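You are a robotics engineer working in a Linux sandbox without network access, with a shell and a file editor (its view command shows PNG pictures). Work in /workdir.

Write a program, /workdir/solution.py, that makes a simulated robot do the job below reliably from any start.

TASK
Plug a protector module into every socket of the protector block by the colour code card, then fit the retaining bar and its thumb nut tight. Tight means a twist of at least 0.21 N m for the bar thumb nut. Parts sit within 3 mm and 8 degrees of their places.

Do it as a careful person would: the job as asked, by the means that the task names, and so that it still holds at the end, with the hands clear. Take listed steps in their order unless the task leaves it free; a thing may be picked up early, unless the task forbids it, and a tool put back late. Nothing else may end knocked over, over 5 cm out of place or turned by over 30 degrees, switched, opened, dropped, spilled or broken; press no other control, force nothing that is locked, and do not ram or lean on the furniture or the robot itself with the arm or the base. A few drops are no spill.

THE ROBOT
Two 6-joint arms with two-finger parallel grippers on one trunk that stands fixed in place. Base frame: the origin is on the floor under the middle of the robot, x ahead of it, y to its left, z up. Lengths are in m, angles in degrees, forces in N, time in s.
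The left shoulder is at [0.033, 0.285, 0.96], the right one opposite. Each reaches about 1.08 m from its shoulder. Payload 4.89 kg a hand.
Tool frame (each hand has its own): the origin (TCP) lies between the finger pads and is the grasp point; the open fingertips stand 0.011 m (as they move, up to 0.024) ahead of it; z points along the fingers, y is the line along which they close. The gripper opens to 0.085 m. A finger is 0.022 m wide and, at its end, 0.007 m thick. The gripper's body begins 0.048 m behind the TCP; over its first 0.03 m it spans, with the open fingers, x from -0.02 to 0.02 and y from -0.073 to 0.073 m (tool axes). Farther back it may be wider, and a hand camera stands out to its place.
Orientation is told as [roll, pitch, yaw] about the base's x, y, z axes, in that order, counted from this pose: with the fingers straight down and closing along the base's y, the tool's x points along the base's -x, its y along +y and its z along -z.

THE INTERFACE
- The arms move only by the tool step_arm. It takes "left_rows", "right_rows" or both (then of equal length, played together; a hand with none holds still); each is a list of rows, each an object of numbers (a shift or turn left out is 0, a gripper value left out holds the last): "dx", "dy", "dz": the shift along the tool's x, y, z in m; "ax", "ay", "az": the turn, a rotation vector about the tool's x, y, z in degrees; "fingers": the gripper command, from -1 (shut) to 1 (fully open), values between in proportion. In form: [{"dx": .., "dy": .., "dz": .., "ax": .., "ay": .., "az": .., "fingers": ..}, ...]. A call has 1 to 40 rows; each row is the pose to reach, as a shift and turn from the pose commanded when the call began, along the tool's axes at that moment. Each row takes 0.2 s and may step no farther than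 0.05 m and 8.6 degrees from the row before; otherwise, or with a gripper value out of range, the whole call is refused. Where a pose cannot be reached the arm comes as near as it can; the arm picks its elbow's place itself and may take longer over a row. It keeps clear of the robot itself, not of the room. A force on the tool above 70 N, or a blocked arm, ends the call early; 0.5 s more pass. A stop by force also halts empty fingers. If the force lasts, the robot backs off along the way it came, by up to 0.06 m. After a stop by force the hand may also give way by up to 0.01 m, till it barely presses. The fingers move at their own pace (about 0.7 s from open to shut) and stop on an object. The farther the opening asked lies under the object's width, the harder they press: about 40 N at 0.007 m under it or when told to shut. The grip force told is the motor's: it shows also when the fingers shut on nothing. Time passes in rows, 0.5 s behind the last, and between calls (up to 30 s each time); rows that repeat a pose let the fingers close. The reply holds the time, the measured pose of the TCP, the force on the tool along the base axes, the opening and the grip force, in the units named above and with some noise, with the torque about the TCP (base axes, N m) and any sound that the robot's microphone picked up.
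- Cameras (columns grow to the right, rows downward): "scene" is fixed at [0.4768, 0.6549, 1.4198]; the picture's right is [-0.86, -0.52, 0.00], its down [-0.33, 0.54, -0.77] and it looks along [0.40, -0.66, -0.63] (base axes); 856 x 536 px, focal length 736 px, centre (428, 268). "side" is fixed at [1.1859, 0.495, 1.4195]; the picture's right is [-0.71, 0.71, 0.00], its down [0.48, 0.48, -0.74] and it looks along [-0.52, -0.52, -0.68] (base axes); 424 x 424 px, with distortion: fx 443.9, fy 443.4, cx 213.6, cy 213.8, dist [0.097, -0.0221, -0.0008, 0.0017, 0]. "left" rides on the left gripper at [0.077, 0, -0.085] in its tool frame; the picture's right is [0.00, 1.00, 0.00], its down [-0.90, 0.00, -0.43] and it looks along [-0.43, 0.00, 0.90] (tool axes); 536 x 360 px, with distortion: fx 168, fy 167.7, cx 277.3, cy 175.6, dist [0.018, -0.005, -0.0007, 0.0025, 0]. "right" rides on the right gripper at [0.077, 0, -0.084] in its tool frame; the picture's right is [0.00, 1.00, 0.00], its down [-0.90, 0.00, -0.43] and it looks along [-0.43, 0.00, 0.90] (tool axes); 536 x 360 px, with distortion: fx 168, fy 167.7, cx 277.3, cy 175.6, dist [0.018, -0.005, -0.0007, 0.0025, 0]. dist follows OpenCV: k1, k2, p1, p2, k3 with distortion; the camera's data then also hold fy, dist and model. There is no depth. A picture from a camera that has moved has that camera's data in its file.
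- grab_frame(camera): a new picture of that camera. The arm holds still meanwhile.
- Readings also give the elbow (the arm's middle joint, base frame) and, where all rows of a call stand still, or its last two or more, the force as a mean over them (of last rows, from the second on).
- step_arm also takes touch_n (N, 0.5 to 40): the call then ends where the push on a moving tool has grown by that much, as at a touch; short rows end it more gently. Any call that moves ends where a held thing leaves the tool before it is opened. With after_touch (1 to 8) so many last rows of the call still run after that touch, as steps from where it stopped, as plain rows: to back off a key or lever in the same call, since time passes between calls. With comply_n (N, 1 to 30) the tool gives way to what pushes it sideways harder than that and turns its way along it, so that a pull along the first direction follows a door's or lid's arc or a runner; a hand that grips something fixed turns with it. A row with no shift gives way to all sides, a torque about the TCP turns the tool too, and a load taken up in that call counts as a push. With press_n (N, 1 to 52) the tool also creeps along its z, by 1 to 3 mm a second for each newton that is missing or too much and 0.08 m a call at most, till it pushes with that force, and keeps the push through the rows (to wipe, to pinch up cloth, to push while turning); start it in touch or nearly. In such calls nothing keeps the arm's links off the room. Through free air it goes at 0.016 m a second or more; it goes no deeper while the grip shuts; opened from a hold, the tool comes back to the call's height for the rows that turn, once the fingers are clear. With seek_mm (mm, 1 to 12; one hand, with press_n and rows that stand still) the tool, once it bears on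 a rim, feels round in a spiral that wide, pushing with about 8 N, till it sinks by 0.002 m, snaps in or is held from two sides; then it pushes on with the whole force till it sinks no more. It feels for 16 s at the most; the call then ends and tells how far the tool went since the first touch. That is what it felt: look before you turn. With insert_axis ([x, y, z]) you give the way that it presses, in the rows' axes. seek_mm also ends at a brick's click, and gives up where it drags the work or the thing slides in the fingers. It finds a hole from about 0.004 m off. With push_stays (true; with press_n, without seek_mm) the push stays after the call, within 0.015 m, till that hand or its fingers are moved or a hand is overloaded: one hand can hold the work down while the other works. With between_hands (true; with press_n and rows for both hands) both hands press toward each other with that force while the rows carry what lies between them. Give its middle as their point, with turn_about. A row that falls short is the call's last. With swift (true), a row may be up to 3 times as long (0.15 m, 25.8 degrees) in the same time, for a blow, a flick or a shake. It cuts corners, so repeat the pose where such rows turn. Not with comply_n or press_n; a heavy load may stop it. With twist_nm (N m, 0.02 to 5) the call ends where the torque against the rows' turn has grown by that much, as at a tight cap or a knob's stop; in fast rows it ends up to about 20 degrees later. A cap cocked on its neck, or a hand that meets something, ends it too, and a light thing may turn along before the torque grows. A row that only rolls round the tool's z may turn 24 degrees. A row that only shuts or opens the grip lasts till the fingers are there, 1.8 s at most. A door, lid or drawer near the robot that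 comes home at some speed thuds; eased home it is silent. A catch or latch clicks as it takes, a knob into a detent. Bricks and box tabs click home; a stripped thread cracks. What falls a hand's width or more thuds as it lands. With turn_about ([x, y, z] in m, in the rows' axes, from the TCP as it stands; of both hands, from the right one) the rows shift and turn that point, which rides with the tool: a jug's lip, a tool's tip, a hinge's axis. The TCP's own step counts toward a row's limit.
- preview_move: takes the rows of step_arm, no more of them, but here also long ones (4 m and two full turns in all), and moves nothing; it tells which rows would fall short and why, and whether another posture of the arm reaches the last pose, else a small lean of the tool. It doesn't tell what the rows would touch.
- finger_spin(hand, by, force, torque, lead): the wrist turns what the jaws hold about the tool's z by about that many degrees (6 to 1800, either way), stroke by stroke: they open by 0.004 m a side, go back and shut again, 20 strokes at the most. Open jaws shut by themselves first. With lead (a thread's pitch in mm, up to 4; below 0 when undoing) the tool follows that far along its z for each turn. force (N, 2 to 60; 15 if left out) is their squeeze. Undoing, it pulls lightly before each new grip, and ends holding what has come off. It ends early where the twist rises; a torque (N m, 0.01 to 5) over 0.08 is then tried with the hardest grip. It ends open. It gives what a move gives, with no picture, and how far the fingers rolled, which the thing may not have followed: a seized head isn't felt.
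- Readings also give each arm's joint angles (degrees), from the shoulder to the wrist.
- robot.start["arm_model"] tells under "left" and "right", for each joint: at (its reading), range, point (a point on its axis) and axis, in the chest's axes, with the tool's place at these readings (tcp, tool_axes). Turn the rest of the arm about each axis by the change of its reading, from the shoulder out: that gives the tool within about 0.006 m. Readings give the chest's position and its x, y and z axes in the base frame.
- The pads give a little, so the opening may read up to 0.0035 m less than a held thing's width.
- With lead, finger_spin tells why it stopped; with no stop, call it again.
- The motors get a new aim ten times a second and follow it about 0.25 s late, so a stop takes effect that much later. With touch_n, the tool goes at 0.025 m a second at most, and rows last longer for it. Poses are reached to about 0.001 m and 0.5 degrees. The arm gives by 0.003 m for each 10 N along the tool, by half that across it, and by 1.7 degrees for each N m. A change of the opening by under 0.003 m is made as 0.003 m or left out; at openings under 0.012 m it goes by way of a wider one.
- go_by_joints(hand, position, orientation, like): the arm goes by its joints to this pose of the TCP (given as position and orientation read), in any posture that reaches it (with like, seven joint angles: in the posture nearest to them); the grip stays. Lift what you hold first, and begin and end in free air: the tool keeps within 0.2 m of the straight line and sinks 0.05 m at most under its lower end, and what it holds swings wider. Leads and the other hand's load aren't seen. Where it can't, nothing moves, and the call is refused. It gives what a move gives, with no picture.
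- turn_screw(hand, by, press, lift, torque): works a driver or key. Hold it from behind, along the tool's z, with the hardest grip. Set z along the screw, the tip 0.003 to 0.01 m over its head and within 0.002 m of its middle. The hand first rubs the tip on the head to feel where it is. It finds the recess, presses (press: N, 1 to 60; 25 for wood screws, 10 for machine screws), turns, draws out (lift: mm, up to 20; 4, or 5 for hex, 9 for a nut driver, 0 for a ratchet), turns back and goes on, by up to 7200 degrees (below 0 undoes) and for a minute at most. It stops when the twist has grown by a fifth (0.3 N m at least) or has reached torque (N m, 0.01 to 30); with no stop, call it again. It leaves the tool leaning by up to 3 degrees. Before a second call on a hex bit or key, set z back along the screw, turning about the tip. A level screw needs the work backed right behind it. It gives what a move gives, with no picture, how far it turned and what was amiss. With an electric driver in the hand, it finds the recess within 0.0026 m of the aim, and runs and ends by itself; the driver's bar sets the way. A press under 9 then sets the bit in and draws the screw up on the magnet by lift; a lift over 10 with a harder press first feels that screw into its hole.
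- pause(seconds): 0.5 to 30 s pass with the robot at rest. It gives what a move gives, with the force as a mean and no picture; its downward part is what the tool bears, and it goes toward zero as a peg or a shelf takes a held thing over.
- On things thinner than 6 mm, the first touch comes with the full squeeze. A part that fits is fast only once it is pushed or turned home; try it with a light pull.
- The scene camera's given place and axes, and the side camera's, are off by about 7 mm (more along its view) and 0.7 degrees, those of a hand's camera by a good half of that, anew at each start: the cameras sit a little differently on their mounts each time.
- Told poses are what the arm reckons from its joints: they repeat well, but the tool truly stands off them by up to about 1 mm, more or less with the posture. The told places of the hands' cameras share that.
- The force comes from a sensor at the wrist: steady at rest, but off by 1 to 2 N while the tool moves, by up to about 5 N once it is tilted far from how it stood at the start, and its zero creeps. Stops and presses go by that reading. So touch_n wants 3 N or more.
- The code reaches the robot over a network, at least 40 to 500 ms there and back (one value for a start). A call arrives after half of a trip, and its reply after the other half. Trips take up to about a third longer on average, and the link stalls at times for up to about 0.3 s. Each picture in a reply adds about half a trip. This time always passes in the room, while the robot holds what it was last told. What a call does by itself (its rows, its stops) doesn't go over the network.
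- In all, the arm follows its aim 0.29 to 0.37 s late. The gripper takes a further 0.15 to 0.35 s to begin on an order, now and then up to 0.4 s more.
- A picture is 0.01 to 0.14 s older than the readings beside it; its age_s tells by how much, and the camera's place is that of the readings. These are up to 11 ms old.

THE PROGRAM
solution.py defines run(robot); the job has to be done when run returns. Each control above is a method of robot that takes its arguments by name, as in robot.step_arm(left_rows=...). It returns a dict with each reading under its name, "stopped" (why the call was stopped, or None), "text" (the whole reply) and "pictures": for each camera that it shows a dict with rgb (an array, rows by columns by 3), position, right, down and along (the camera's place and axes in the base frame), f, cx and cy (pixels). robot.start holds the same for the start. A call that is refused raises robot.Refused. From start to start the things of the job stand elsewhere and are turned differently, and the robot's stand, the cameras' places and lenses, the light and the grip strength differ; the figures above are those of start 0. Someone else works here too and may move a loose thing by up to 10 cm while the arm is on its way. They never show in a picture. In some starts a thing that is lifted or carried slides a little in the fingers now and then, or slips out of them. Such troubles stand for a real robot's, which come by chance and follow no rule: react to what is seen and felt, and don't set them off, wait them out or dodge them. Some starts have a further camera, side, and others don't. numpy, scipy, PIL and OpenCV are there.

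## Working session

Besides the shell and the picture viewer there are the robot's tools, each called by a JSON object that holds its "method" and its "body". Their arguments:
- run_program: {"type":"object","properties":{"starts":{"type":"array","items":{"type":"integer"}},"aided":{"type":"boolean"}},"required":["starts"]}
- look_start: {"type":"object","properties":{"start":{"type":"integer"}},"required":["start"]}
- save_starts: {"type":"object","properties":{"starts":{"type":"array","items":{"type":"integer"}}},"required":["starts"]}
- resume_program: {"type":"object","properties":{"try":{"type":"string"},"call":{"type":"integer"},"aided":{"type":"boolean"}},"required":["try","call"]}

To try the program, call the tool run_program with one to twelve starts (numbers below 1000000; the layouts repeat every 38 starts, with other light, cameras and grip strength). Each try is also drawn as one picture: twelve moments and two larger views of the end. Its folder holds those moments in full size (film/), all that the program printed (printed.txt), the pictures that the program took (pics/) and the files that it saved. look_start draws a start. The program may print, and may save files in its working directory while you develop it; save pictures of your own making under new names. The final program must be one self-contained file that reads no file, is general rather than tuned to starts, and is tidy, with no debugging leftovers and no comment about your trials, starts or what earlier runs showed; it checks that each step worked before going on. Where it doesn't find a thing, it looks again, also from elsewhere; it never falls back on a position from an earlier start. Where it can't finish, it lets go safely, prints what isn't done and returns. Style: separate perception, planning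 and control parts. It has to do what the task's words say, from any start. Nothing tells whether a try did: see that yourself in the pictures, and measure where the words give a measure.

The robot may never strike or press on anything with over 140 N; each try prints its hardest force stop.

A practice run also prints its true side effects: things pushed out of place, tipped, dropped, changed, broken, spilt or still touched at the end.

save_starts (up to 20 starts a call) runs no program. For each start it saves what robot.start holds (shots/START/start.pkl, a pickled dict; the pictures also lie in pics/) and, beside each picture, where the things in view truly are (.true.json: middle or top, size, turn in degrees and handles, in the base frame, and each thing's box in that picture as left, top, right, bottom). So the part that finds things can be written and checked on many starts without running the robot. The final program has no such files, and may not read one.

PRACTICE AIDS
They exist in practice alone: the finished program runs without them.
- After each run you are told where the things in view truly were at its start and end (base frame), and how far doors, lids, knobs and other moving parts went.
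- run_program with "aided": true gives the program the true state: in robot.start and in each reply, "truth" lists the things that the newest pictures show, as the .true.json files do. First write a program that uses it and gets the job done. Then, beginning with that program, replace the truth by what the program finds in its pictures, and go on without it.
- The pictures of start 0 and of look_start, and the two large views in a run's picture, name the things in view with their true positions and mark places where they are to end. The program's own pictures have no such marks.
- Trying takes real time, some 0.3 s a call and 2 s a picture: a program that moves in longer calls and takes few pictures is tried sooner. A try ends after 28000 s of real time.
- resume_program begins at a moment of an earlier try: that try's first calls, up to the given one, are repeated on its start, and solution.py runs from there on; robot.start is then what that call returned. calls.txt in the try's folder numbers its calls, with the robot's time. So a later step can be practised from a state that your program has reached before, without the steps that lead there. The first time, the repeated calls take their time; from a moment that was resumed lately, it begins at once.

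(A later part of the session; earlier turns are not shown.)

```bash
cd /workdir && cat src/10_geometry.py src/15_parts.py src/70_job.py
```

```text
"""Fill a protector block by its colour code card, then fit the retaining bar and thumb nut.

The file has five parts: geometry and the dimensions of the parts, perception (pictures to
poses), planning (poses to grasps and paths), control (paths to robot calls) and the job.
Lengths are in metres and angles in degrees; a pose is a 4 x 4 matrix in the base frame.
"""
import contextlib
import copy
import functools
import heapq
import itertools
from collections import Counter
from dataclasses import dataclass, field, replace

import cv2
import numpy as np
from numpy.linalg import inv, norm
from scipy.ndimage import gaussian_filter, maximum_filter, maximum_filter1d
from scipy.optimize import least_squares
from scipy.spatial.distance import cdist
from scipy.spatial.transform import Rotation

MM = 0.001
X, Y, UP = np.eye(3)
HANDS = ("left", "right")
OTHER = {"left": "right", "right": "left"}


class Trouble(Exception):
    """A step did not work out, and may be tried again."""


class Impasse(Exception):
    """There is no way to go on."""


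# ======================================================================================
# Geometry
# ======================================================================================

def shift(x=0.0, y=0.0, z=0.0):
    pose = np.eye(4)
    pose[:3, 3] = x, y, z
    return pose


def turn(axis, degrees):
    i, j = {"x": (1, 2), "y": (2, 0), "z": (0, 1)}[axis]
    cos, sin = np.cos(np.radians(degrees)), np.sin(np.radians(degrees))
    pose = np.eye(4)
    pose[i, i], pose[i, j], pose[j, i], pose[j, j] = cos, -sin, sin, cos
    return pose


def motion(vector):
    """The pose for a shift and a rotation vector (in radians)."""
    pose = shift(*vector[:3])
    pose[:3, :3] = cv2.Rodrigues(np.array(vector[3:6], float))[0]
    return pose


def motion_of(pose):
    return np.r_[pose[:3, 3], Rotation.from_matrix(pose[:3, :3]).as_rotvec()]


def level(x, y, z, yaw):
    return shift(x, y, z) @ turn("z", yaw)


def yaw_of(pose):
    return np.degrees(np.arctan2(pose[1, 0], pose[0, 0]))


def raised(pose, height, up=UP):
    return shift(*height * up) @ pose


def unit(vector):
    return np.asarray(vector) / norm(vector)


def frame(y, z):
    """The turn that has these directions as its y and z axes."""
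    pose = np.eye(4)
    pose[:3, :3] = np.c_[np.cross(unit(y), unit(z)), unit(y), unit(z)]
    return pose


def apply(pose, points):
    return np.asarray(points, float) @ pose[:3, :3].T + pose[:3, 3]


def distance(a, b):
    return norm(a[:3, 3] - b[:3, 3])


def angle(a, b):
    return np.degrees(norm(motion_of(inv(a) @ b)[3:]))


def between(a, b, share):
    return a @ motion(share * motion_of(inv(a) @ b))


class Boxes:
    """A solid, as a union of oriented boxes."""

    SIGNS = np.array(list(itertools.product((-1, 1), repeat=3)), float)

    def __init__(self, poses=(), halves=()):
        self.poses = np.array(poses, float).reshape(-1, 4, 4)
        self.halves = np.array(halves, float).reshape(-1, 3)

    def __add__(self, other):
        return union([self, other])

    def at(self, pose):
        return Boxes(pose @ self.poses, self.halves)

    def grown(self, margin):
        return Boxes(self.poses, self.halves + margin)

    def corners(self):
        local = self.SIGNS * self.halves[:, None]
        return local @ self.poses[:, :3, :3].transpose(0, 2, 1) + self.poses[:, None, :3, 3]

    def bottom(self):
        return self.corners()[..., 2].min()

    def contains(self, points):
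        inside = np.zeros(len(points), bool)
        for pose, half in zip(self.poses, self.halves):
            inside |= (np.abs(apply(inv(pose), points)) < half).all(1)
        return inside

    def hit(self, origin, rays):
        """How far along each ray the solid begins; infinity where the ray misses it."""
        rays = np.asarray(rays, np.float32)
        flat = rays.reshape(-1, 3).T
        nearest = np.full(flat.shape[1], np.inf, np.float32)
        for pose, half in zip(self.poses.astype(np.float32), self.halves):
            start = (origin - pose[:3, 3]) @ pose[:3, :3]
            slope = 1 / (pose[:3, :3].T @ flat + np.float32(1e-9))
            low = np.float32(-half - start)[:, None] * slope
            high = np.float32(half - start)[:, None] * slope
            enter, leave = np.minimum(low, high).max(0), np.maximum(low, high).min(0)
            np.minimum(nearest, enter, out=nearest, where=(enter < leave) & (leave > 0))
        return nearest.reshape(rays.shape[:-1])

    def gap(self, other, limit=0.03):
        """The gap to another solid, up to a limit, by separating axes; negative in overlap."""
        offsets = other.poses[None, :, :3, 3] - self.poses[:, None, :3, 3]
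        extents = [(np.abs(s.poses[:, :3, :3]) @ s.halves[..., None])[..., 0]
                   for s in (self, other)]
        i, j = np.nonzero((np.abs(offsets) < extents[0][:, None] + extents[1] + limit).all(2))
        if not len(i):
            return limit
        faces = np.concatenate([self.poses[i, :3, :3], other.poses[j, :3, :3]], 2)
        normals = faces.transpose(0, 2, 1)
        crossed = np.cross(normals[:, :3, None], normals[:, None, 3:]).reshape(-1, 9, 3)
        lengths = norm(crossed, axis=2, keepdims=True)
        crossed = np.where(lengths > 1e-3, crossed / (lengths + 1e-12), normals[:, :1])
        axes = np.concatenate([normals, crossed], 1)
        spans = np.abs(axes @ faces) @ np.c_[self.halves[i], other.halves[j]][..., None]
        return min(limit, (np.abs(axes @ offsets[i, j, :, None]) - spans).max(1).min())


def box(x, y, z):
    """A box from its extents in mm; each is a (low, high) pair, or a size about zero."""
    ends = np.array([e if isinstance(e, tuple) else (-e / 2, e / 2) for e in (x, y, z)]) * MM
    return Boxes(shift(*ends.mean(1)), np.abs(ends[:, 1] - ends[:, 0]) / 2)


def drum(diameter, z):
    """A twelve-sided prism about the z axis, in mm."""
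    slab = box(diameter, diameter * np.tan(np.pi / 12), z)
    return union(slab.at(turn("z", yaw)) for yaw in range(0, 180, 30))


def union(solids):
    solids = [Boxes(), *solids]
    return Boxes(np.concatenate([solid.poses for solid in solids]),
                 np.concatenate([solid.halves for solid in solids]))


def pair(solid):
    return solid + solid.at(turn("z", 180))


# ---- The parts, each in its own frame ----

BENCH_HEIGHT = 0.74  # nominal; measured again together with the block
LOW_CLUTTER = 62 * MM  # how high small things may stand on the part of the bench that was seen
TALL_CLUTTER = 110 * MM  # the same for the rest of it

# Block: the origin is the middle of its top face, x runs along the rows of sockets.
BLOCK_HEIGHT = 24 * MM
BLOCK_FACE = (214 * MM, 106 * MM)
SOCKETS = [shift((column - 2.5) * 34 * MM, row * 19 * MM)
           for row in (1, -1) for column in range(6)]
POST_PITCH = 116 * MM
POSTS = [shift(k * POST_PITCH) for k in (-1, 0, 1)]
BLOCK_POSTS = union((box(11, 11, (-20, 21)) + box(5, 5, (21, top))).at(post)
                    for post, top in zip(POSTS, (32, 36, 32)))
BLOCK = box(250, 120, (-24, -20)) + box(214, 106, (-20, 0)) + BLOCK_POSTS

# Card: the origin is on the bench under the middle of its leaning face.
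CARD_FACE = shift(z=51 * MM) @ turn("x", 55)
CARD_SIZE = (220 * MM, 120 * MM)
CARD = box(220, 120, (-3, 0)).at(CARD_FACE) + box(220, (0, 36), (0, 48))

# Module: the origin is between the pins, under the body; z points to the handle.
MODULE_CASE = box(20, 16, (0, 20)) + box(18, 7, (20, 38))
MODULE_PINS = pair(box((3.4, 5.6), 4, (-9, 0)))
MODULE = MODULE_CASE + MODULE_PINS
ON_FACE = shift(z=8 * MM) @ turn("x", -90) @ shift(z=-16 * MM)
ON_EDGE = raised(ON_FACE, 2 * MM) @ turn("z", 90)
ON_PINS = shift(z=9 * MM)

# Holder: the origin is the middle of its top face.
HOLDER_HEIGHT = 20 * MM
HOLDER = box(170, 124, (-20, 0))
POCKETS = [shift((column - 1.5) * 42 * MM, row * 42 * MM, -6 * MM)
           for row in (1, 0, -1) for column in range(4)]

# Bar: the origin is the middle of its underside. It waits on a wooden rest.
BAR = box(250, 28, (0, 6))
BAR_TOP = shift(z=6 * MM)
REST_HEIGHT = 10 * MM
REST = pair(box((68, 86), 40, (-10, 4))) + box(150, 14, (-10, 0))

# Thumb nut: the origin is the middle of its foot.
NUT = drum(14, (0, 14)) + drum(26.6, (14, 25))
NUT_TOP = shift(z=25 * MM)
ON_RIM = shift(z=13.6 * MM) @ turn("x", -90) @ shift(z=-19.5 * MM)

# The tool frame when the fingers point straight down.
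DOWN = turn("y", 180)
FULLY_OPEN = 0.085


def fingertip(opening):
    """How far the fingertips stand ahead of the TCP; they swing on a parallel linkage."""
    return 0.05715 * np.sqrt(1 - (opening / 0.1143 - 0.096) ** 2) - 0.0328


@functools.lru_cache
def finger_solid(opening):
    inner, tip = opening / 2 / MM, fingertip(opening) / MM
    return pair(box(22, (inner, inner + 7.5), (tip - 38, tip))
                + box(22, (inner, inner + 13.3), (tip - 38, tip - 5.7)))


@functools.lru_cache
def palm_solid(opening):
    inner, tip = opening / 2 / MM, fingertip(opening) / MM
    knuckle = box(28, (inner, inner + 31), (tip - 52, tip - 33))
    link = box(39, (-7, 32), (-4, 60)).at(
        shift(0, 13 * MM, -79 * MM) @ turn("x", -np.degrees(np.arcsin(opening / 0.1143 - 0.096))))
    crank = box(22, (20, 70), (-88, -47))
    return pair(knuckle + link + crank) + box(76, 86, (-150, -72))


@functools.lru_cache
def hand_solid(opening):
    """The whole hand; all but the fingers is made larger, to keep it well clear."""
    camera = box((40, 106), 36, (-128, -75))
    wrist = box((-62, -30), 40, (-135, -72)) + box(86, 86, (-300, -150))
    return finger_solid(opening) + (palm_solid(opening) + camera + wrist).grown(3 * MM)


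# ======================================================================================
# The job
# ======================================================================================

class Job:
    PATIENCE, MOST_STEPS = 14, 120  # setbacks in one stage; steps between two setbacks

    def __init__(self, robot):
        self.start, self.world, self.rig = robot.start, World(), Rig(robot)
        planner = Planner(robot.start, self.world, self.rig.mounts)
        self.router, self.mover = Router(planner), Mover(self.rig, planner)
        self.shover, self.lookout = Shover(self.router), Lookout(self.mover)
        self.hands = Hands(self.lookout, self.router)
        self.sockets = {}  # the name of the module that each socket is to get
        self.second_looks = 2

    def do(self):
        stages = {"finding the parts and reading the card": self.survey,
                  "plugging in the modules": lambda: self.deliver(self.sockets),
                  "fitting the retaining bar": lambda: self.deliver({BAR_SEAT: Bar.name}),
                  "tightening the thumb nut": self.fasten}
        try:
            for name, stage in list(stages.items()):
                self.persist(stage)
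                del stages[name]
            print("Done: every socket has its module, the bar is on and the thumb nut is tight.")
        except Impasse as impasse:
            print(f"Not done: {', '.join(stages)}; {impasse}.")
        with contextlib.suppress(Impasse):
            self.persist(self.stand_clear)

    def persist(self, stage):
        for _ in range(self.PATIENCE):
            try:
                return stage()
            except Trouble as trouble:
                print(f"Trying again: {trouble}.")
        raise Impasse("there were too many setbacks")

    def survey(self):
        """Finds everything, and works out which colour each socket is to get."""
        world, lookout = self.world, self.lookout
        bench = shift(0.75, 0, world.bench + BLOCK_HEIGHT)
        guesses = [find_block(Picture(data), bench, 1.0, step=3 * MM)
                   for data in self.start["pictures"].values()]
        guesses = [pose for _, pose in sorted(guesses, key=lambda guess: -guess[0])]
        hand = "left" if guesses[0][1, 3] > 0 else "right"
        world.things, world.absent = [], []
        block, card, holder = world.missing = [Block(bench), Card(bench), Holder(bench)]
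        first, pictures = lookout.study_block(hand, guesses)
        world.put(block, first)
        services = lookout.read(block, block.pose, pictures, [hand])
        note("labels", services)
        block.pose, more = lookout.study_block(OTHER[hand], [first])
        block.pose[2, 3] = (block.pose[2, 3] + first[2, 3]) / 2
        world.bench = block.pose[2, 3] - BLOCK_HEIGHT
        card.pose = holder.pose = block.pose
        world.recognise(pictures, block.place)
        world.recognise(more, block.place)
        lookout.search()
        if world.absent:
            raise Trouble(f"the {world.absent[0].name} was not found")
        code = lookout.read(card, card.pose @ CARD_FACE, pictures + more)
        modules = [Module(holder.pose, code[service]) for service in services]
        self.sockets = {seat: module.name for seat, module in zip(SOCKET_SEATS, modules)}
        world.lose(holder)
        world.missing += [Bar(holder.pose), Nut(holder.pose), *modules]
        lookout.search()
        bar = world.one(Bar)
        if bar and bar.place[2] > world.bench + REST_HEIGHT / 2:
            world.put(Rest(bar.pose), bar.pose, bar)
        note("surveyed")

    def deliver(self, wanted):
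        """Brings a thing of the wanted name to each seat, and sees that it is there."""
        world = self.world
        for _ in range(self.MOST_STEPS):
            self.lookout.search()
            seated = {seat: thing for seat, name in wanted.items() for thing in world.things
                      if thing.name == name and world.one(Block) and seat.holds(thing, world)}
            if len(seated) == len(wanted):
                return self.lookout.inspect(seated.values())
            loose = [thing for thing in world.things if thing not in seated.values()]
            loose += [world.hold.thing] if world.hold else []
            goals = {seat: [thing for thing in loose if thing.name == name]
                     for seat, name in wanted.items() if seat not in seated}
            if not self.advance(goals):
                self.look_again(", ".join(wanted[seat] for seat in goals))
        raise Impasse("the work did not get on")

    def advance(self, goals):
        """Does the next step toward one of the goals; tells whether there is one."""
        step, hold = self.router.next_step(goals), self.world.hold
        if hold:
            step = step or self.router.set_aside(hold.thing)
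        elif not step or self.router.awkwardness(step) > Shover.COST:
            things = list(dict.fromkeys(itertools.chain(*goals.values())))
            if clearing := self.router.make_room(things):
                step = clearing
            elif shove := self.shover.plan(things, step):
                note("shove", shove.thing, shove.hand, ((shove.end - shove.start)[:2, 3] / MM).round())
                self.shover.tries[shove.thing] += 1
                self.hands.shove(shove)
                return True
        if step:
            self.hands.perform(step)
        return bool(step)

    def look_again(self, lacking):
        if not self.world.absent or not self.second_looks:
            raise Impasse(f"not found or not to be reached: {lacking}")
        self.second_looks -= 1
        while self.world.absent:
            self.world.lose(self.world.absent.pop(0))

    def fasten(self):
        """Sets the nut on its stud, unless it is on there, and turns it tight."""
        self.lookout.search()
        if not self.world.one(Nut) or not self.on_stud(self.world.one(Nut)):
            self.deliver({NUT_SEAT: Nut.name})
        nut = self.world.one(Nut)
        self.hands.tighten(min((Step(nut, hand, SPINNING_GRASP) for hand in HANDS),
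                               key=self.router.effort))
        self.lookout.inspect([nut])
        if not nut.fast:
            raise Trouble("the thumb nut did not come tight")

    def on_stud(self, nut):
        return self.world.one(Block) and nut.offset(NUT_HOME.pose(self.world)) < 5 * MM

    def stand_clear(self):
        """Puts down what is held, and takes both hands away from the work."""
        while self.world.hold:
            if step := self.router.set_aside(self.world.hold.thing):
                self.hands.perform(step)
            else:
                self.hands.abandon()
        for hand in HANDS:
            self.mover.park(hand)


def run(robot):
    Job(robot).do()
```

```bash
cd /workdir && cat src/20_picture.py src/21_outline.py src/22_block.py
```

```text
# ======================================================================================
# Perception
# ======================================================================================

def blur(image, sigma):
    across, down = np.ones(2) * sigma
    return cv2.GaussianBlur(image, (0, 0), across, sigmaY=down)


def sample(image, pixels):
    pixels = np.asarray(pixels, np.float32)
    return cv2.remap(image, pixels[..., 0], pixels[..., 1], cv2.INTER_CUBIC,
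                     borderMode=cv2.BORDER_REPLICATE)


def balanced(rgb):
    """Takes the colour cast out, judged by the bright and nearly grey pixels."""
    colours = rgb[::4, ::4].reshape(-1, 3)
    pale = (colours.min(1) > np.maximum(0.7 * colours.max(1), 70)) & (colours.max(1) < 250)
    if pale.sum() < 100:
        return rgb
    return rgb / np.median(colours[pale] / colours[pale].mean(1, keepdims=True), 0)


class Picture:
    """A camera picture. For a hand camera, its pose is the tool's pose times the mount."""

    def __init__(self, data, hand=None, tool=None, opening=None, mounts=None):
        self.hand, self.tool, self.opening, self.mounts = hand, tool, opening, mounts
        self.load = Boxes()  # what the hand holds in front of the camera
        self.told = np.eye(4)
        self.told[:3] = np.array([data[k] for k in ("right", "down", "along", "position")]).T
        self.focal = np.array([data["f"], data.get("fy", data["f"])], float)
        self.centre = np.array([data["cx"], data["cy"]], float)
        self.lens = np.array(data.get("dist", np.zeros(5)), float)
        self.rgb = balanced(np.asarray(data["rgb"])[..., :3].astype(np.float32))
        self.light = blur((self.rgb / 255) ** 2, 0.7)
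        self.tone = np.log(self.rgb.mean(2) + 12)
        self.size = np.array(self.tone.shape[::-1])

    @property
    def pose(self):
        return self.told if self.hand is None else self.tool @ self.mounts[self.hand]

    @property
    def eye(self):
        return self.pose[:3, 3]

    def project(self, points):
        local = apply(inv(self.pose), points)
        depth = np.maximum(local[..., 2], 1e-4)
        x, y = np.clip(local[..., 0] / depth, -2, 2), np.clip(local[..., 1] / depth, -1.5, 1.5)
        k1, k2, p1, p2, k3 = self.lens
        r = x * x + y * y
        gain = 1 + r * (k1 + r * (k2 + r * k3))
        bent = np.stack([x * gain + 2 * p1 * x * y + p2 * (r + 2 * x * x),
                         y * gain + 2 * p2 * x * y + p1 * (r + 2 * y * y)], -1)
        return bent * self.focal + self.centre

    def rays(self, pixels):
        pixels = np.asarray(pixels, float)
        bent = ((pixels - self.centre) / self.focal).reshape(-1, 1, 2)
        flat = cv2.undistortPoints(bent, np.eye(3), self.lens).reshape(pixels.shape)
        return np.concatenate([flat, np.ones_like(flat[..., :1])], -1) @ self.pose[:3, :3].T

    def on_level(self, pixels, height):
        """Where the pixels' rays meet a level plane."""
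        rays = self.rays(pixels)
        return self.eye + rays * (height - self.eye[2]) / np.minimum(rays[..., 2:], -1e-3)

    def own(self, margin=2 * MM):
        """The camera's own hand and its load, with a margin round the fingers."""
        if self.hand is None or margin is None:
            return Boxes()
        hand = finger_solid(self.opening).grown(margin) + palm_solid(self.opening).grown(2 * MM)
        return hand.at(self.tool) + self.load

    def shows(self, points, screens=Boxes(), margin=2 * MM):
        """Which points are in the frame, not behind the screens and a margin off the own hand."""
        pixels, screens = self.project(points), screens + self.own(margin)
        inside = ((pixels > 2) & (pixels < self.size - 3)).all(-1)
        return inside & (screens.hit(self.eye, np.asarray(points) - self.eye) > 0.995)

    def flattened(self, plane, size, step, screens=Boxes(), image=None):
        """The picture drawn on a plane (x to the right, y up), and where that is seen."""
        columns, rows = round(size[0] / step), round(size[1] / step)
        x, y = np.meshgrid(np.arange(columns) - (columns - 1) / 2,
                           (rows - 1) / 2 - np.arange(rows))
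        points = apply(plane, np.stack([x, y, 0 * x], -1) * step)
        seen = self.shows(points[1::3, 1::3], screens).astype(np.float32)
        seen = cv2.resize(seen, (columns, rows)) > 0.9
        return sample(self.tone if image is None else image, self.project(points)), seen


class Drawing:
    """A flat pattern, drawn in mm about its middle in the layout of Picture.flattened."""

    FINE = 4

    def __init__(self, size, step, background=0.0):
        self.shape = (round(size[0] / step), round(size[1] / step))
        self.scale = self.FINE * MM / step
        self.canvas = np.full((self.shape[1] * self.FINE, self.shape[0] * self.FINE),
                              background, np.float32)

    def fill(self, x, y, width, height, ink):
        """Fills a rectangle with a number or with a picture."""
        middle = np.array(self.canvas.shape[::-1]) / 2 + np.array([x, -y]) * self.scale
        half = np.array([width, height]) * self.scale / 2
        (left, top), (right, bottom) = np.round([middle - half, middle + half]).astype(int)
        if isinstance(ink, np.ndarray):
            ink = cv2.resize(ink, (right - left, bottom - top), interpolation=cv2.INTER_AREA)
        self.canvas[top:bottom, left:right] = ink

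    def image(self):
        return cv2.resize(self.canvas, self.shape, interpolation=cv2.INTER_AREA)


def lettering(text):
    """The text in bold sans-serif strokes, cropped to its ink."""
    sheet = np.zeros((120, 70 * len(text) + 40), np.uint8)
    left = 20
    for letter in text:
        glyph = np.zeros((120, 120), np.uint8)
        cv2.putText(glyph, letter, (20, 90), cv2.FONT_HERSHEY_SIMPLEX, 2, 255, 8)
        inked = np.flatnonzero(glyph.any(0))
        glyph = glyph[:, inked[0]:inked[-1] + 1] if len(inked) else glyph[:, :12]
        snug = 3 if letter in "AVT" else 0
        sheet[:, left - snug:left - snug + glyph.shape[1]] |= glyph
        left += glyph.shape[1] + 7 - 2 * snug
    x, y, width, height = cv2.boundingRect(sheet)
    return sheet[y:y + height, x:x + width].astype(np.float32) / 255


def disc():
    return cv2.circle(np.zeros((101, 101), np.float32), (50, 50), 50, 1.0, -1)


def detail(image, seen, fine, coarse):
    """A band-pass of the seen part of an image; zero elsewhere."""
    weight = np.ones(image.shape, np.float32) * seen
    sharp, smooth = (blur(image * weight, s) / (blur(weight, s) + 1e-4) for s in (fine, coarse))
    return (sharp - smooth) * weight


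def best_match(image, pattern):
    """The best correlation, and the pattern's offset (right, up) there from the middle."""
    scores = cv2.matchTemplate(image, pattern, cv2.TM_CCORR)
    energy = cv2.matchTemplate(image * image, np.ones_like(pattern), cv2.TM_CCORR)
    scores /= np.sqrt(np.maximum(energy, 0.2 * energy.mean()) * np.sum(pattern ** 2) + 1e-12)
    _, score, _, (column, row) = cv2.minMaxLoc(scores)
    offset = np.array([column, row]) - (np.array(scores.shape[::-1]) - 1) / 2
    for axis, line in enumerate((scores[row, max(column - 1, 0):column + 2],
                                 scores[max(row - 1, 0):row + 2, column])):
        if len(line) == 3:
            offset[axis] += (line[2] - line[0]) / (2 * (2 * line[1] - line[0] - line[2]) + 1e-9)
    return score, offset * (1, -1)


def texture(image, seen=True, faint=0.04):
    """Dark-and-light detail and edge directions, each levelled so that lighting hardly counts."""
    smooth = blur(image, 0.8)
    slope_y, slope_x = np.gradient(detail(smooth, seen, 0.3, 3))
    power = slope_x ** 2 + slope_y ** 2 + (faint / 2) ** 2
    layers = [np.tanh(detail(image, seen, 0.8, 4) / (3 * faint)),
              (slope_x ** 2 - slope_y ** 2) / power, 2 * slope_x * slope_y / power]
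    return np.dstack([layer * seen for layer in layers]).astype(np.float32)


def search(view, pattern, yaws, count=1):
    """Finds a pattern in a texture; the best (score, offset in pixels, turn) at distinct spots."""
    middle, scores = (np.array(pattern.shape[::-1]) - 1) / 2, []
    for yaw in yaws:
        warp = cv2.getRotationMatrix2D(tuple(middle), float(yaw), 1)
        half = np.ceil(np.abs(warp[:, :2]) @ middle).astype(int)
        warp[:, 2] += half - middle
        turned = texture(cv2.warpAffine(pattern, warp, 2 * half + 1,
                                        borderMode=cv2.BORDER_REPLICATE), faint=0.1)
        padded = np.pad(view, ((half[1],) * 2, (half[0],) * 2, (0, 0)))
        scores.append(cv2.matchTemplate(padded, turned, cv2.TM_CCORR) / np.sum(turned ** 2))
    best, turns, found = np.max(scores, 0), np.argmax(scores, 0), []
    for _ in range(count):
        _, score, _, spot = cv2.minMaxLoc(best)
        offset = (spot - (np.array(best.shape[::-1]) - 1) / 2) * (1, -1)
        found.append((score, offset, yaws[turns[spot[::-1]]]))
        cv2.circle(best, spot, 8, -1, -1)
    return found


def find_flat(pictures, pattern, around, span, yaws, step, count=1, screens=Boxes()):
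    """The best (score, pose) of a flat pattern within a span of the plane about a pose."""
    flats = [picture.flattened(around, np.ones(2) * span, step, screens) for picture in pictures]
    cover = np.maximum(sum(seen for _, seen in flats), 1).astype(np.float32)
    view = sum(texture(*flat) for flat in flats) / cover[..., None]
    return [(score, around @ level(*offset * step, 0, yaw))
            for score, offset, yaw in search(view, pattern(step), yaws, count)]


# ---- Fitting the outline of a model to the edges in pictures ----

# Weights of red, green and blue under which a surface stands out from its surroundings.
HUES = {"black": (-0.33, -0.33, -0.33), "blue": (-1.0, 0.0, 0.8), "red": (0.8, -0.5, -0.5),
        "green": (-0.9, 1.2, -0.5), "brass": (0.5, 0.35, -1.0), "any": (0.0, 0.0, 0.0)}


def edge(start, end, outward, hue, spacing=2.5):
    """Rows of (point, direction, outward side, hue) along a straight edge, given in mm."""
    start, end = np.array(start, float), np.array(end, float)
    count = max(1, round(norm(end - start) / spacing))
    points = start + (end - start) * (np.arange(count)[:, None] + 0.7) / (count + 0.4)
    rest = [(end - start) / norm(end - start), outward, HUES[hue]]
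    return np.concatenate([points[:, None] * MM, np.tile(rest, (count, 1, 1))], 1)


def polygon(corners, hue, spacing=2.5):
    """The edges of a level polygon, whose corners run anticlockwise."""
    corners = np.c_[corners, np.zeros(len(corners))]
    return np.concatenate([edge(a, b, np.cross(b - a, (0, 0, 1)) / norm(b - a), hue, spacing)
                           for a, b in zip(corners, np.roll(corners, -1, 0))])


def rectangle(width, height, hue, spacing=2.5):
    return polygon(np.array([(-1, -1), (1, -1), (1, 1), (-1, 1)]) * (width, height) / 2,
                   hue, spacing)


def circle(diameter, hue, count=12):
    around = np.linspace(0, 2 * np.pi, count, endpoint=False)
    radius = diameter / 2 / np.cos(np.pi / count)
    return polygon(radius * np.c_[np.cos(around), np.sin(around)], hue, diameter)


def placed(edges, *poses):
    """The edges once at each of the poses."""
    return np.concatenate([np.concatenate([apply(pose, edges[:, :1]),
                                           edges[:, 1:3] @ pose[:3, :3].T, edges[:, 3:]], 1)
                           for pose in poses])


@functools.cache
def creases(solid):
    """Points along the edges of a solid's boxes, with the normals of both adjoining faces."""
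    rows = []
    for pose, half in zip(solid.poses, solid.halves):
        for along, first, second in itertools.product(range(3), (-1, 1), (-1, 1)):
            run, a, b = np.roll(np.eye(3), -along, 0) * [[1], [first], [second]]
            line = edge((a + b - run) * half / MM, (a + b + run) * half / MM, a, "any")
            rows.append(placed(line, pose))
            rows[-1][:, 3] = pose[:3, :3] @ b
    return np.concatenate(rows)


def silhouette(solid, pose, eye, hue, whole=None):
    """The edges that bound a solid (or that part of a whole) as seen from a point."""
    eye, rows = apply(inv(pose), eye), creases(solid)
    facing = np.einsum("nk,nfk->nf", eye - rows[:, 0], rows[:, 2:])
    rows = rows[facing.prod(1) < 0]
    outward = np.cross(rows[:, 1], rows[:, 0] - eye)
    side = np.sign(np.sum(outward * rows[:, 2:].sum(1), 1))
    rows[:, 2], rows[:, 3] = outward * (side / norm(outward, axis=1))[:, None], HUES[hue]
    free = np.isinf((whole or solid).hit(eye, rows[:, 0] + 0.6 * MM * rows[:, 2] - eye))
    return placed(rows[free], pose)


class Probe:
    """What a picture shows on short lines across the visible ones of some edges."""

    STEP = 0.5  # pixels between samples

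    def __init__(self, picture, edges, reach, screens=Boxes(), margin=1.5 * MM):
        edges = edges[picture.shows(edges[:, 0] + 0.3 * MM * edges[:, 2], screens, margin)]
        self.picture, self.points, self.count = picture, edges[:, 0], len(edges)
        if not self.count:
            return
        self.pixels = picture.project(self.points)
        along, outward = (picture.project(self.points + 0.1 * MM * edges[:, k]) - self.pixels
                          for k in (1, 2))
        across = along[:, ::-1] * (1, -1) / (norm(along, axis=1, keepdims=True) + 1e-12)
        self.normals = across * np.sign(np.sum(across * outward, 1, keepdims=True))
        near = norm(self.points - picture.eye, axis=1).min()
        self.middle = int((2 * reach * picture.focal[0] / near + 5) / self.STEP)
        offsets = np.arange(-self.middle, self.middle + 1)[:, None] * self.STEP
        colours = sample(picture.light, self.pixels[:, None] + offsets * self.normals[:, None])
        slopes = -np.gradient(colours, self.STEP, axis=1)
        self.slope = np.where(edges[:, 3].any(1, keepdims=True),
                              np.einsum("ntc,nc->nt", slopes, edges[:, 3]),
                              np.abs(slopes).mean(2))
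        bright = np.maximum(maximum_filter1d(colours.max(2), 11), 1e-3)
        faint = 0.05 * bright + 0.008 * np.sqrt(bright)
        self.strength = self.slope / np.hypot(maximum_filter1d(np.abs(self.slope), 11), faint)
        self.strength = maximum_filter1d(np.maximum(self.strength, 0) ** 2, 3)

    def shifts(self, points):
        """How far other places of the points lie along the lines, in pixels."""
        return np.sum((self.picture.project(points) - self.pixels) * self.normals, -1)

    def support(self, shifts):
        """How much of an edge, from 0 to 1, each line shows at a shift."""
        index = np.clip(np.rint(shifts / self.STEP).astype(int) + self.middle, 0, 2 * self.middle)
        return self.strength[np.arange(self.count), index]

    def peaks(self, shifts):
        """The shifts of the nearest edges, and the trust in them."""
        lines, index = np.arange(self.count), np.arange(1, 2 * self.middle)
        before, at, after = self.slope[:, :-2], self.slope[:, 1:-1], self.slope[:, 2:]
        away = (index - self.middle) * self.STEP - np.reshape(shifts, (-1, 1))
        trust = self.strength[:, 1:-1] * (at >= before) * (at > after) * np.exp(-away ** 2 / 5)
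        best = trust.argmax(1)
        before, at, after = before[lines, best], at[lines, best], after[lines, best]
        fine = np.clip((after - before) / (2 * (2 * at - before - after) + 1e-9), -0.5, 0.5)
        return (best + 1 + fine - self.middle) * self.STEP, trust[lines, best]


@dataclass(order=True)
class Fit:
    """A fitted pose, the share of its outline that is borne out, and the count of points seen."""
    score: float
    pose: np.ndarray = field(compare=False)
    count: int = 0


def slack(reach, degrees, plane):
    """Freedom to shift in a plane and to turn about its z axis, as small motions."""
    moves = [shift(x=reach), shift(y=reach), turn("z", degrees)][:3 if degrees else 2]
    return [(plane, motion_of(move)) for move in moves]


def level_slack(pose, reach, degrees):
    return slack(reach, degrees, shift(*pose[:3, 3]))


def fit(pictures, outline, pose, freedom, screens=Boxes(), margin=1.5 * MM):
    """Moves a pose within its freedom till outline(pose, picture) lies on the pictures' edges."""
    def moved(amounts):
        steps = [plane @ motion(amount * vector) @ inv(plane)
                 for amount, (plane, vector) in zip(amounts, freedom)]
        return functools.reduce(np.matmul, steps)

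    amounts, units = np.zeros(len(freedom)), np.eye(len(freedom))
    reach = sum(norm(vector[:3]) / 2 + 0.04 * norm(vector[3:]) for _, vector in freedom)
    for coarse in (True, True, False):
        guess = moved(amounts) @ pose
        probes = [Probe(p, outline(guess, p), reach * coarse, screens, margin) for p in pictures]
        probes = [probe for probe in probes if probe.count]
        if sum(probe.count for probe in probes) < 6:
            return Fit(0.0, pose)
        rates = [np.array([probe.shifts(apply(moved(one / 20), probe.points)) * 20
                           for one in units]) for probe in probes]
        step = np.zeros(len(freedom))
        if coarse:
            counts = np.clip(np.ceil(np.quantile(np.abs(np.hstack(rates)), 0.9, axis=1)), 1, 14)
            counts[3:] = 0
            grid = np.array(list(itertools.product(
                *(np.arange(-n, n + 1) / max(n, 1) for n in counts))))
            scores = np.hstack([probe.support((grid - amounts) @ rate)
                                for probe, rate in zip(probes, rates)])
            step = grid[np.argmax(scores.mean(1) - 0.02 * np.sum(grid ** 2, 1))] - amounts
        peaks, trust = np.hstack([probe.peaks(step @ rate) for probe, rate in zip(probes, rates)])
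        rate = np.hstack(rates)
        for _ in range(4):
            weighted = rate * trust / (0.25 + (peaks - step @ rate) ** 2)
            step = np.linalg.solve(weighted @ rate.T + 4 * units, weighted @ peaks - 4 * amounts)
        amounts += step
    support = np.hstack([probe.support(step @ rate) for probe, rate in zip(probes, rates)])
    return Fit(support.mean(), moved(amounts) @ pose, len(support))


# ---- Flat patterns to search for, and reading what is printed ----

SERVICES = ("VOICE", "DATA", "ALARM", "SPARE")
COLOURS = ("black", "blue", "red", "green")
SWATCHES = [(x, y) for x in (-90.5, 19) for y in (17, -10.5)]  # on the card's face, in mm


def label_places(socket):
    """Where a socket's number and service word are printed, in mm."""
    x, y = socket[:2, 3] / MM
    return ((x, 47.3), (x, 36.1)) if y > 0 else ((x, -35.8), (x, -47.0))


def draw_socket(drawing, x, y):
    drawing.fill(x, y, 23.8, 17.8, -0.35)
    drawing.fill(x, y, 22.6, 16.6, -0.05)
    for slot in (-4.5, 4.5):
        drawing.fill(x + slot, y, 3.2, 7, -1.0)


def block_pattern(step):
    drawing = Drawing((0.23, 0.122), step, -1.0)
    drawing.fill(0, 0, *np.divide(BLOCK_FACE, MM), 0.0)
    for number, socket in enumerate(SOCKETS, 1):
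        figure, word = label_places(socket)
        draw_socket(drawing, *socket[:2, 3] / MM)
        drawing.fill(*figure, 6.6 * len(str(number)), 9, -lettering(str(number)))
        drawing.fill(*word, 29.6, 7, -0.35)
    return drawing.image()


def find_block(picture, around, span, yaws=range(-90, 90, 4), step=2.5 * MM):
    """The block's best pose within a level square about a pose, and how well it matches."""
    rough = find_flat([picture], block_pattern, around, span, yaws, step)[0][1]
    finer = [flip + k for flip in (0, 180) for k in range(-2, 3)]
    return find_flat([picture], block_pattern, rough, 0.3, finer, 1.25 * MM)[0]


def socket_marks(picture, block, slack):
    """Pairs of an empty socket's place on the block and its pixel."""
    step, size = 0.25 * MM, np.array([28, 22]) * MM
    drawing = Drawing(size, step)
    draw_socket(drawing, 0, 0)
    marks = []
    for socket in SOCKETS:
        place = block @ socket
        tone, seen = picture.flattened(place, size + 2 * slack, step, BLOCK_POSTS.at(block))
        rim = round(slack / step) + 16
        if seen[rim:-rim, rim:-rim].mean() < 0.97:
            continue
        pixel = norm(place[:3, 3] - picture.eye) / picture.focal[0] / step
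        score, offset = best_match(detail(tone, seen, 1.5, 10),
                                   detail(blur(drawing.image(), pixel), True, 1.5, 10))
        if score > 0.6:
            marks.append((socket[:3, 3], picture.project(apply(place, [*offset * step, 0]))))
    return marks


def card_pattern(step):
    drawing = Drawing(CARD_SIZE, step)
    drawing.fill(0, 43.7, 200, 11, -lettering("PROTECTOR COLOUR CODE"))
    for x, y in SWATCHES:
        drawing.fill(x, y, 27, 22, -1.0)
        drawing.fill(x + 51.5, y, 65, 14, -0.35)
    for y in (-35, -46.5):
        drawing.fill(-8, y, 190, 6, -0.2)
    return drawing.image()


def holder_pattern(step):
    drawing = Drawing((0.186, 0.14), step, -0.08)
    drawing.fill(0, 0, 170, 124, 0.0)
    for pocket in POCKETS:
        drawing.fill(*pocket[:2, 3] / MM, 22, 18, -0.6)
    return drawing.image()


def bar_pattern(step):
    drawing = Drawing((0.266, 0.044), step)
    drawing.fill(0, 0, 250, 28, -0.18)
    for post in POSTS:
        drawing.fill(post[0, 3] / MM, 0, 8, 8, -0.18 - disc())
    return drawing.image()


def read_service(pictures, place, width, screens=Boxes()):
    """Which service word of that width (in mm) is printed at a pose; None if it is unclear."""
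    step, size = width * MM / 100, np.array([1.04, 0.34]) * width * MM
    drawings = {}
    for word, height in itertools.product(SERVICES, (0.19, 0.225, 0.26)):
        drawings[word, height] = Drawing(size, step)
        drawings[word, height].fill(0, 0, width, height * width, -lettering(word))
    votes = []
    for picture in pictures:
        tone, seen = picture.flattened(place, size + 0.1 * width * MM, step, screens)
        pixel = norm(place[:3, 3] - picture.eye) / picture.focal[0] / step
        if seen.mean() > 0.97:
            view = strokes(tone, seen)
            scores = [best_match(view, strokes(blur(drawing.image(), pixel)))[0]
                      for drawing in drawings.values()]
            votes.append(np.reshape(scores, (len(SERVICES), -1)).max(1))
    if not votes:
        return None
    scores = np.average(votes, axis=0, weights=np.max(votes, 1) ** 4 + 1e-6)
    return SERVICES[scores.argmax()] if scores.max() - np.sort(scores)[-2] > 0.1 else None


def strokes(image, seen=True):
    """The fine, upright detail by which printed words differ."""
    fine = detail(image, seen, 1.5, 7)
    return fine - blur(fine, (9, 0.1))


def colour_at(pictures, points, screens=Boxes()):
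    """The name of the colour that the pictures show at some points; None if they are hidden."""
    colours = np.concatenate([sample(p.rgb, p.project(points)[None])[0][p.shows(points, screens)]
                              for p in pictures])
    if not len(colours):
        return None
    red, green, blue = np.median(colours / (colours.max(1, keepdims=True) + 12), 0)
    if max(red, green, blue) - min(red, green, blue) < 0.2:
        return "black"
    if red > green > blue + 0.45 * (red - blue):
        return "brass"
    return ("red", "green", "blue")[np.argmax([red, green, blue])]


def dark_spots(pictures, around, span, screens):
    """Places in a level square where most pictures show something small and dark or coloured."""
    step, inks = 2 * MM, []
    for picture in pictures:
        flat, seen = picture.flattened(around, (span, span), step, screens, picture.rgb + 12)
        ground = cv2.morphologyEx(blur(flat, 0.8), cv2.MORPH_CLOSE, np.ones((17, 17)))
        inks.append(np.ma.array((1 - flat / ground).max(2), mask=~seen))
    ink = blur(np.ma.median(np.ma.array(inks), 0).filled(0), 2.5)
    rows, columns = np.nonzero((ink > 0.28) & (ink == cv2.dilate(ink, np.ones((11, 11)))))
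    middle = (len(ink) - 1) / 2
    return [apply(around, [(column - middle) * step, (middle - row) * step, 0])
            for row, column in zip(rows, columns)]
```

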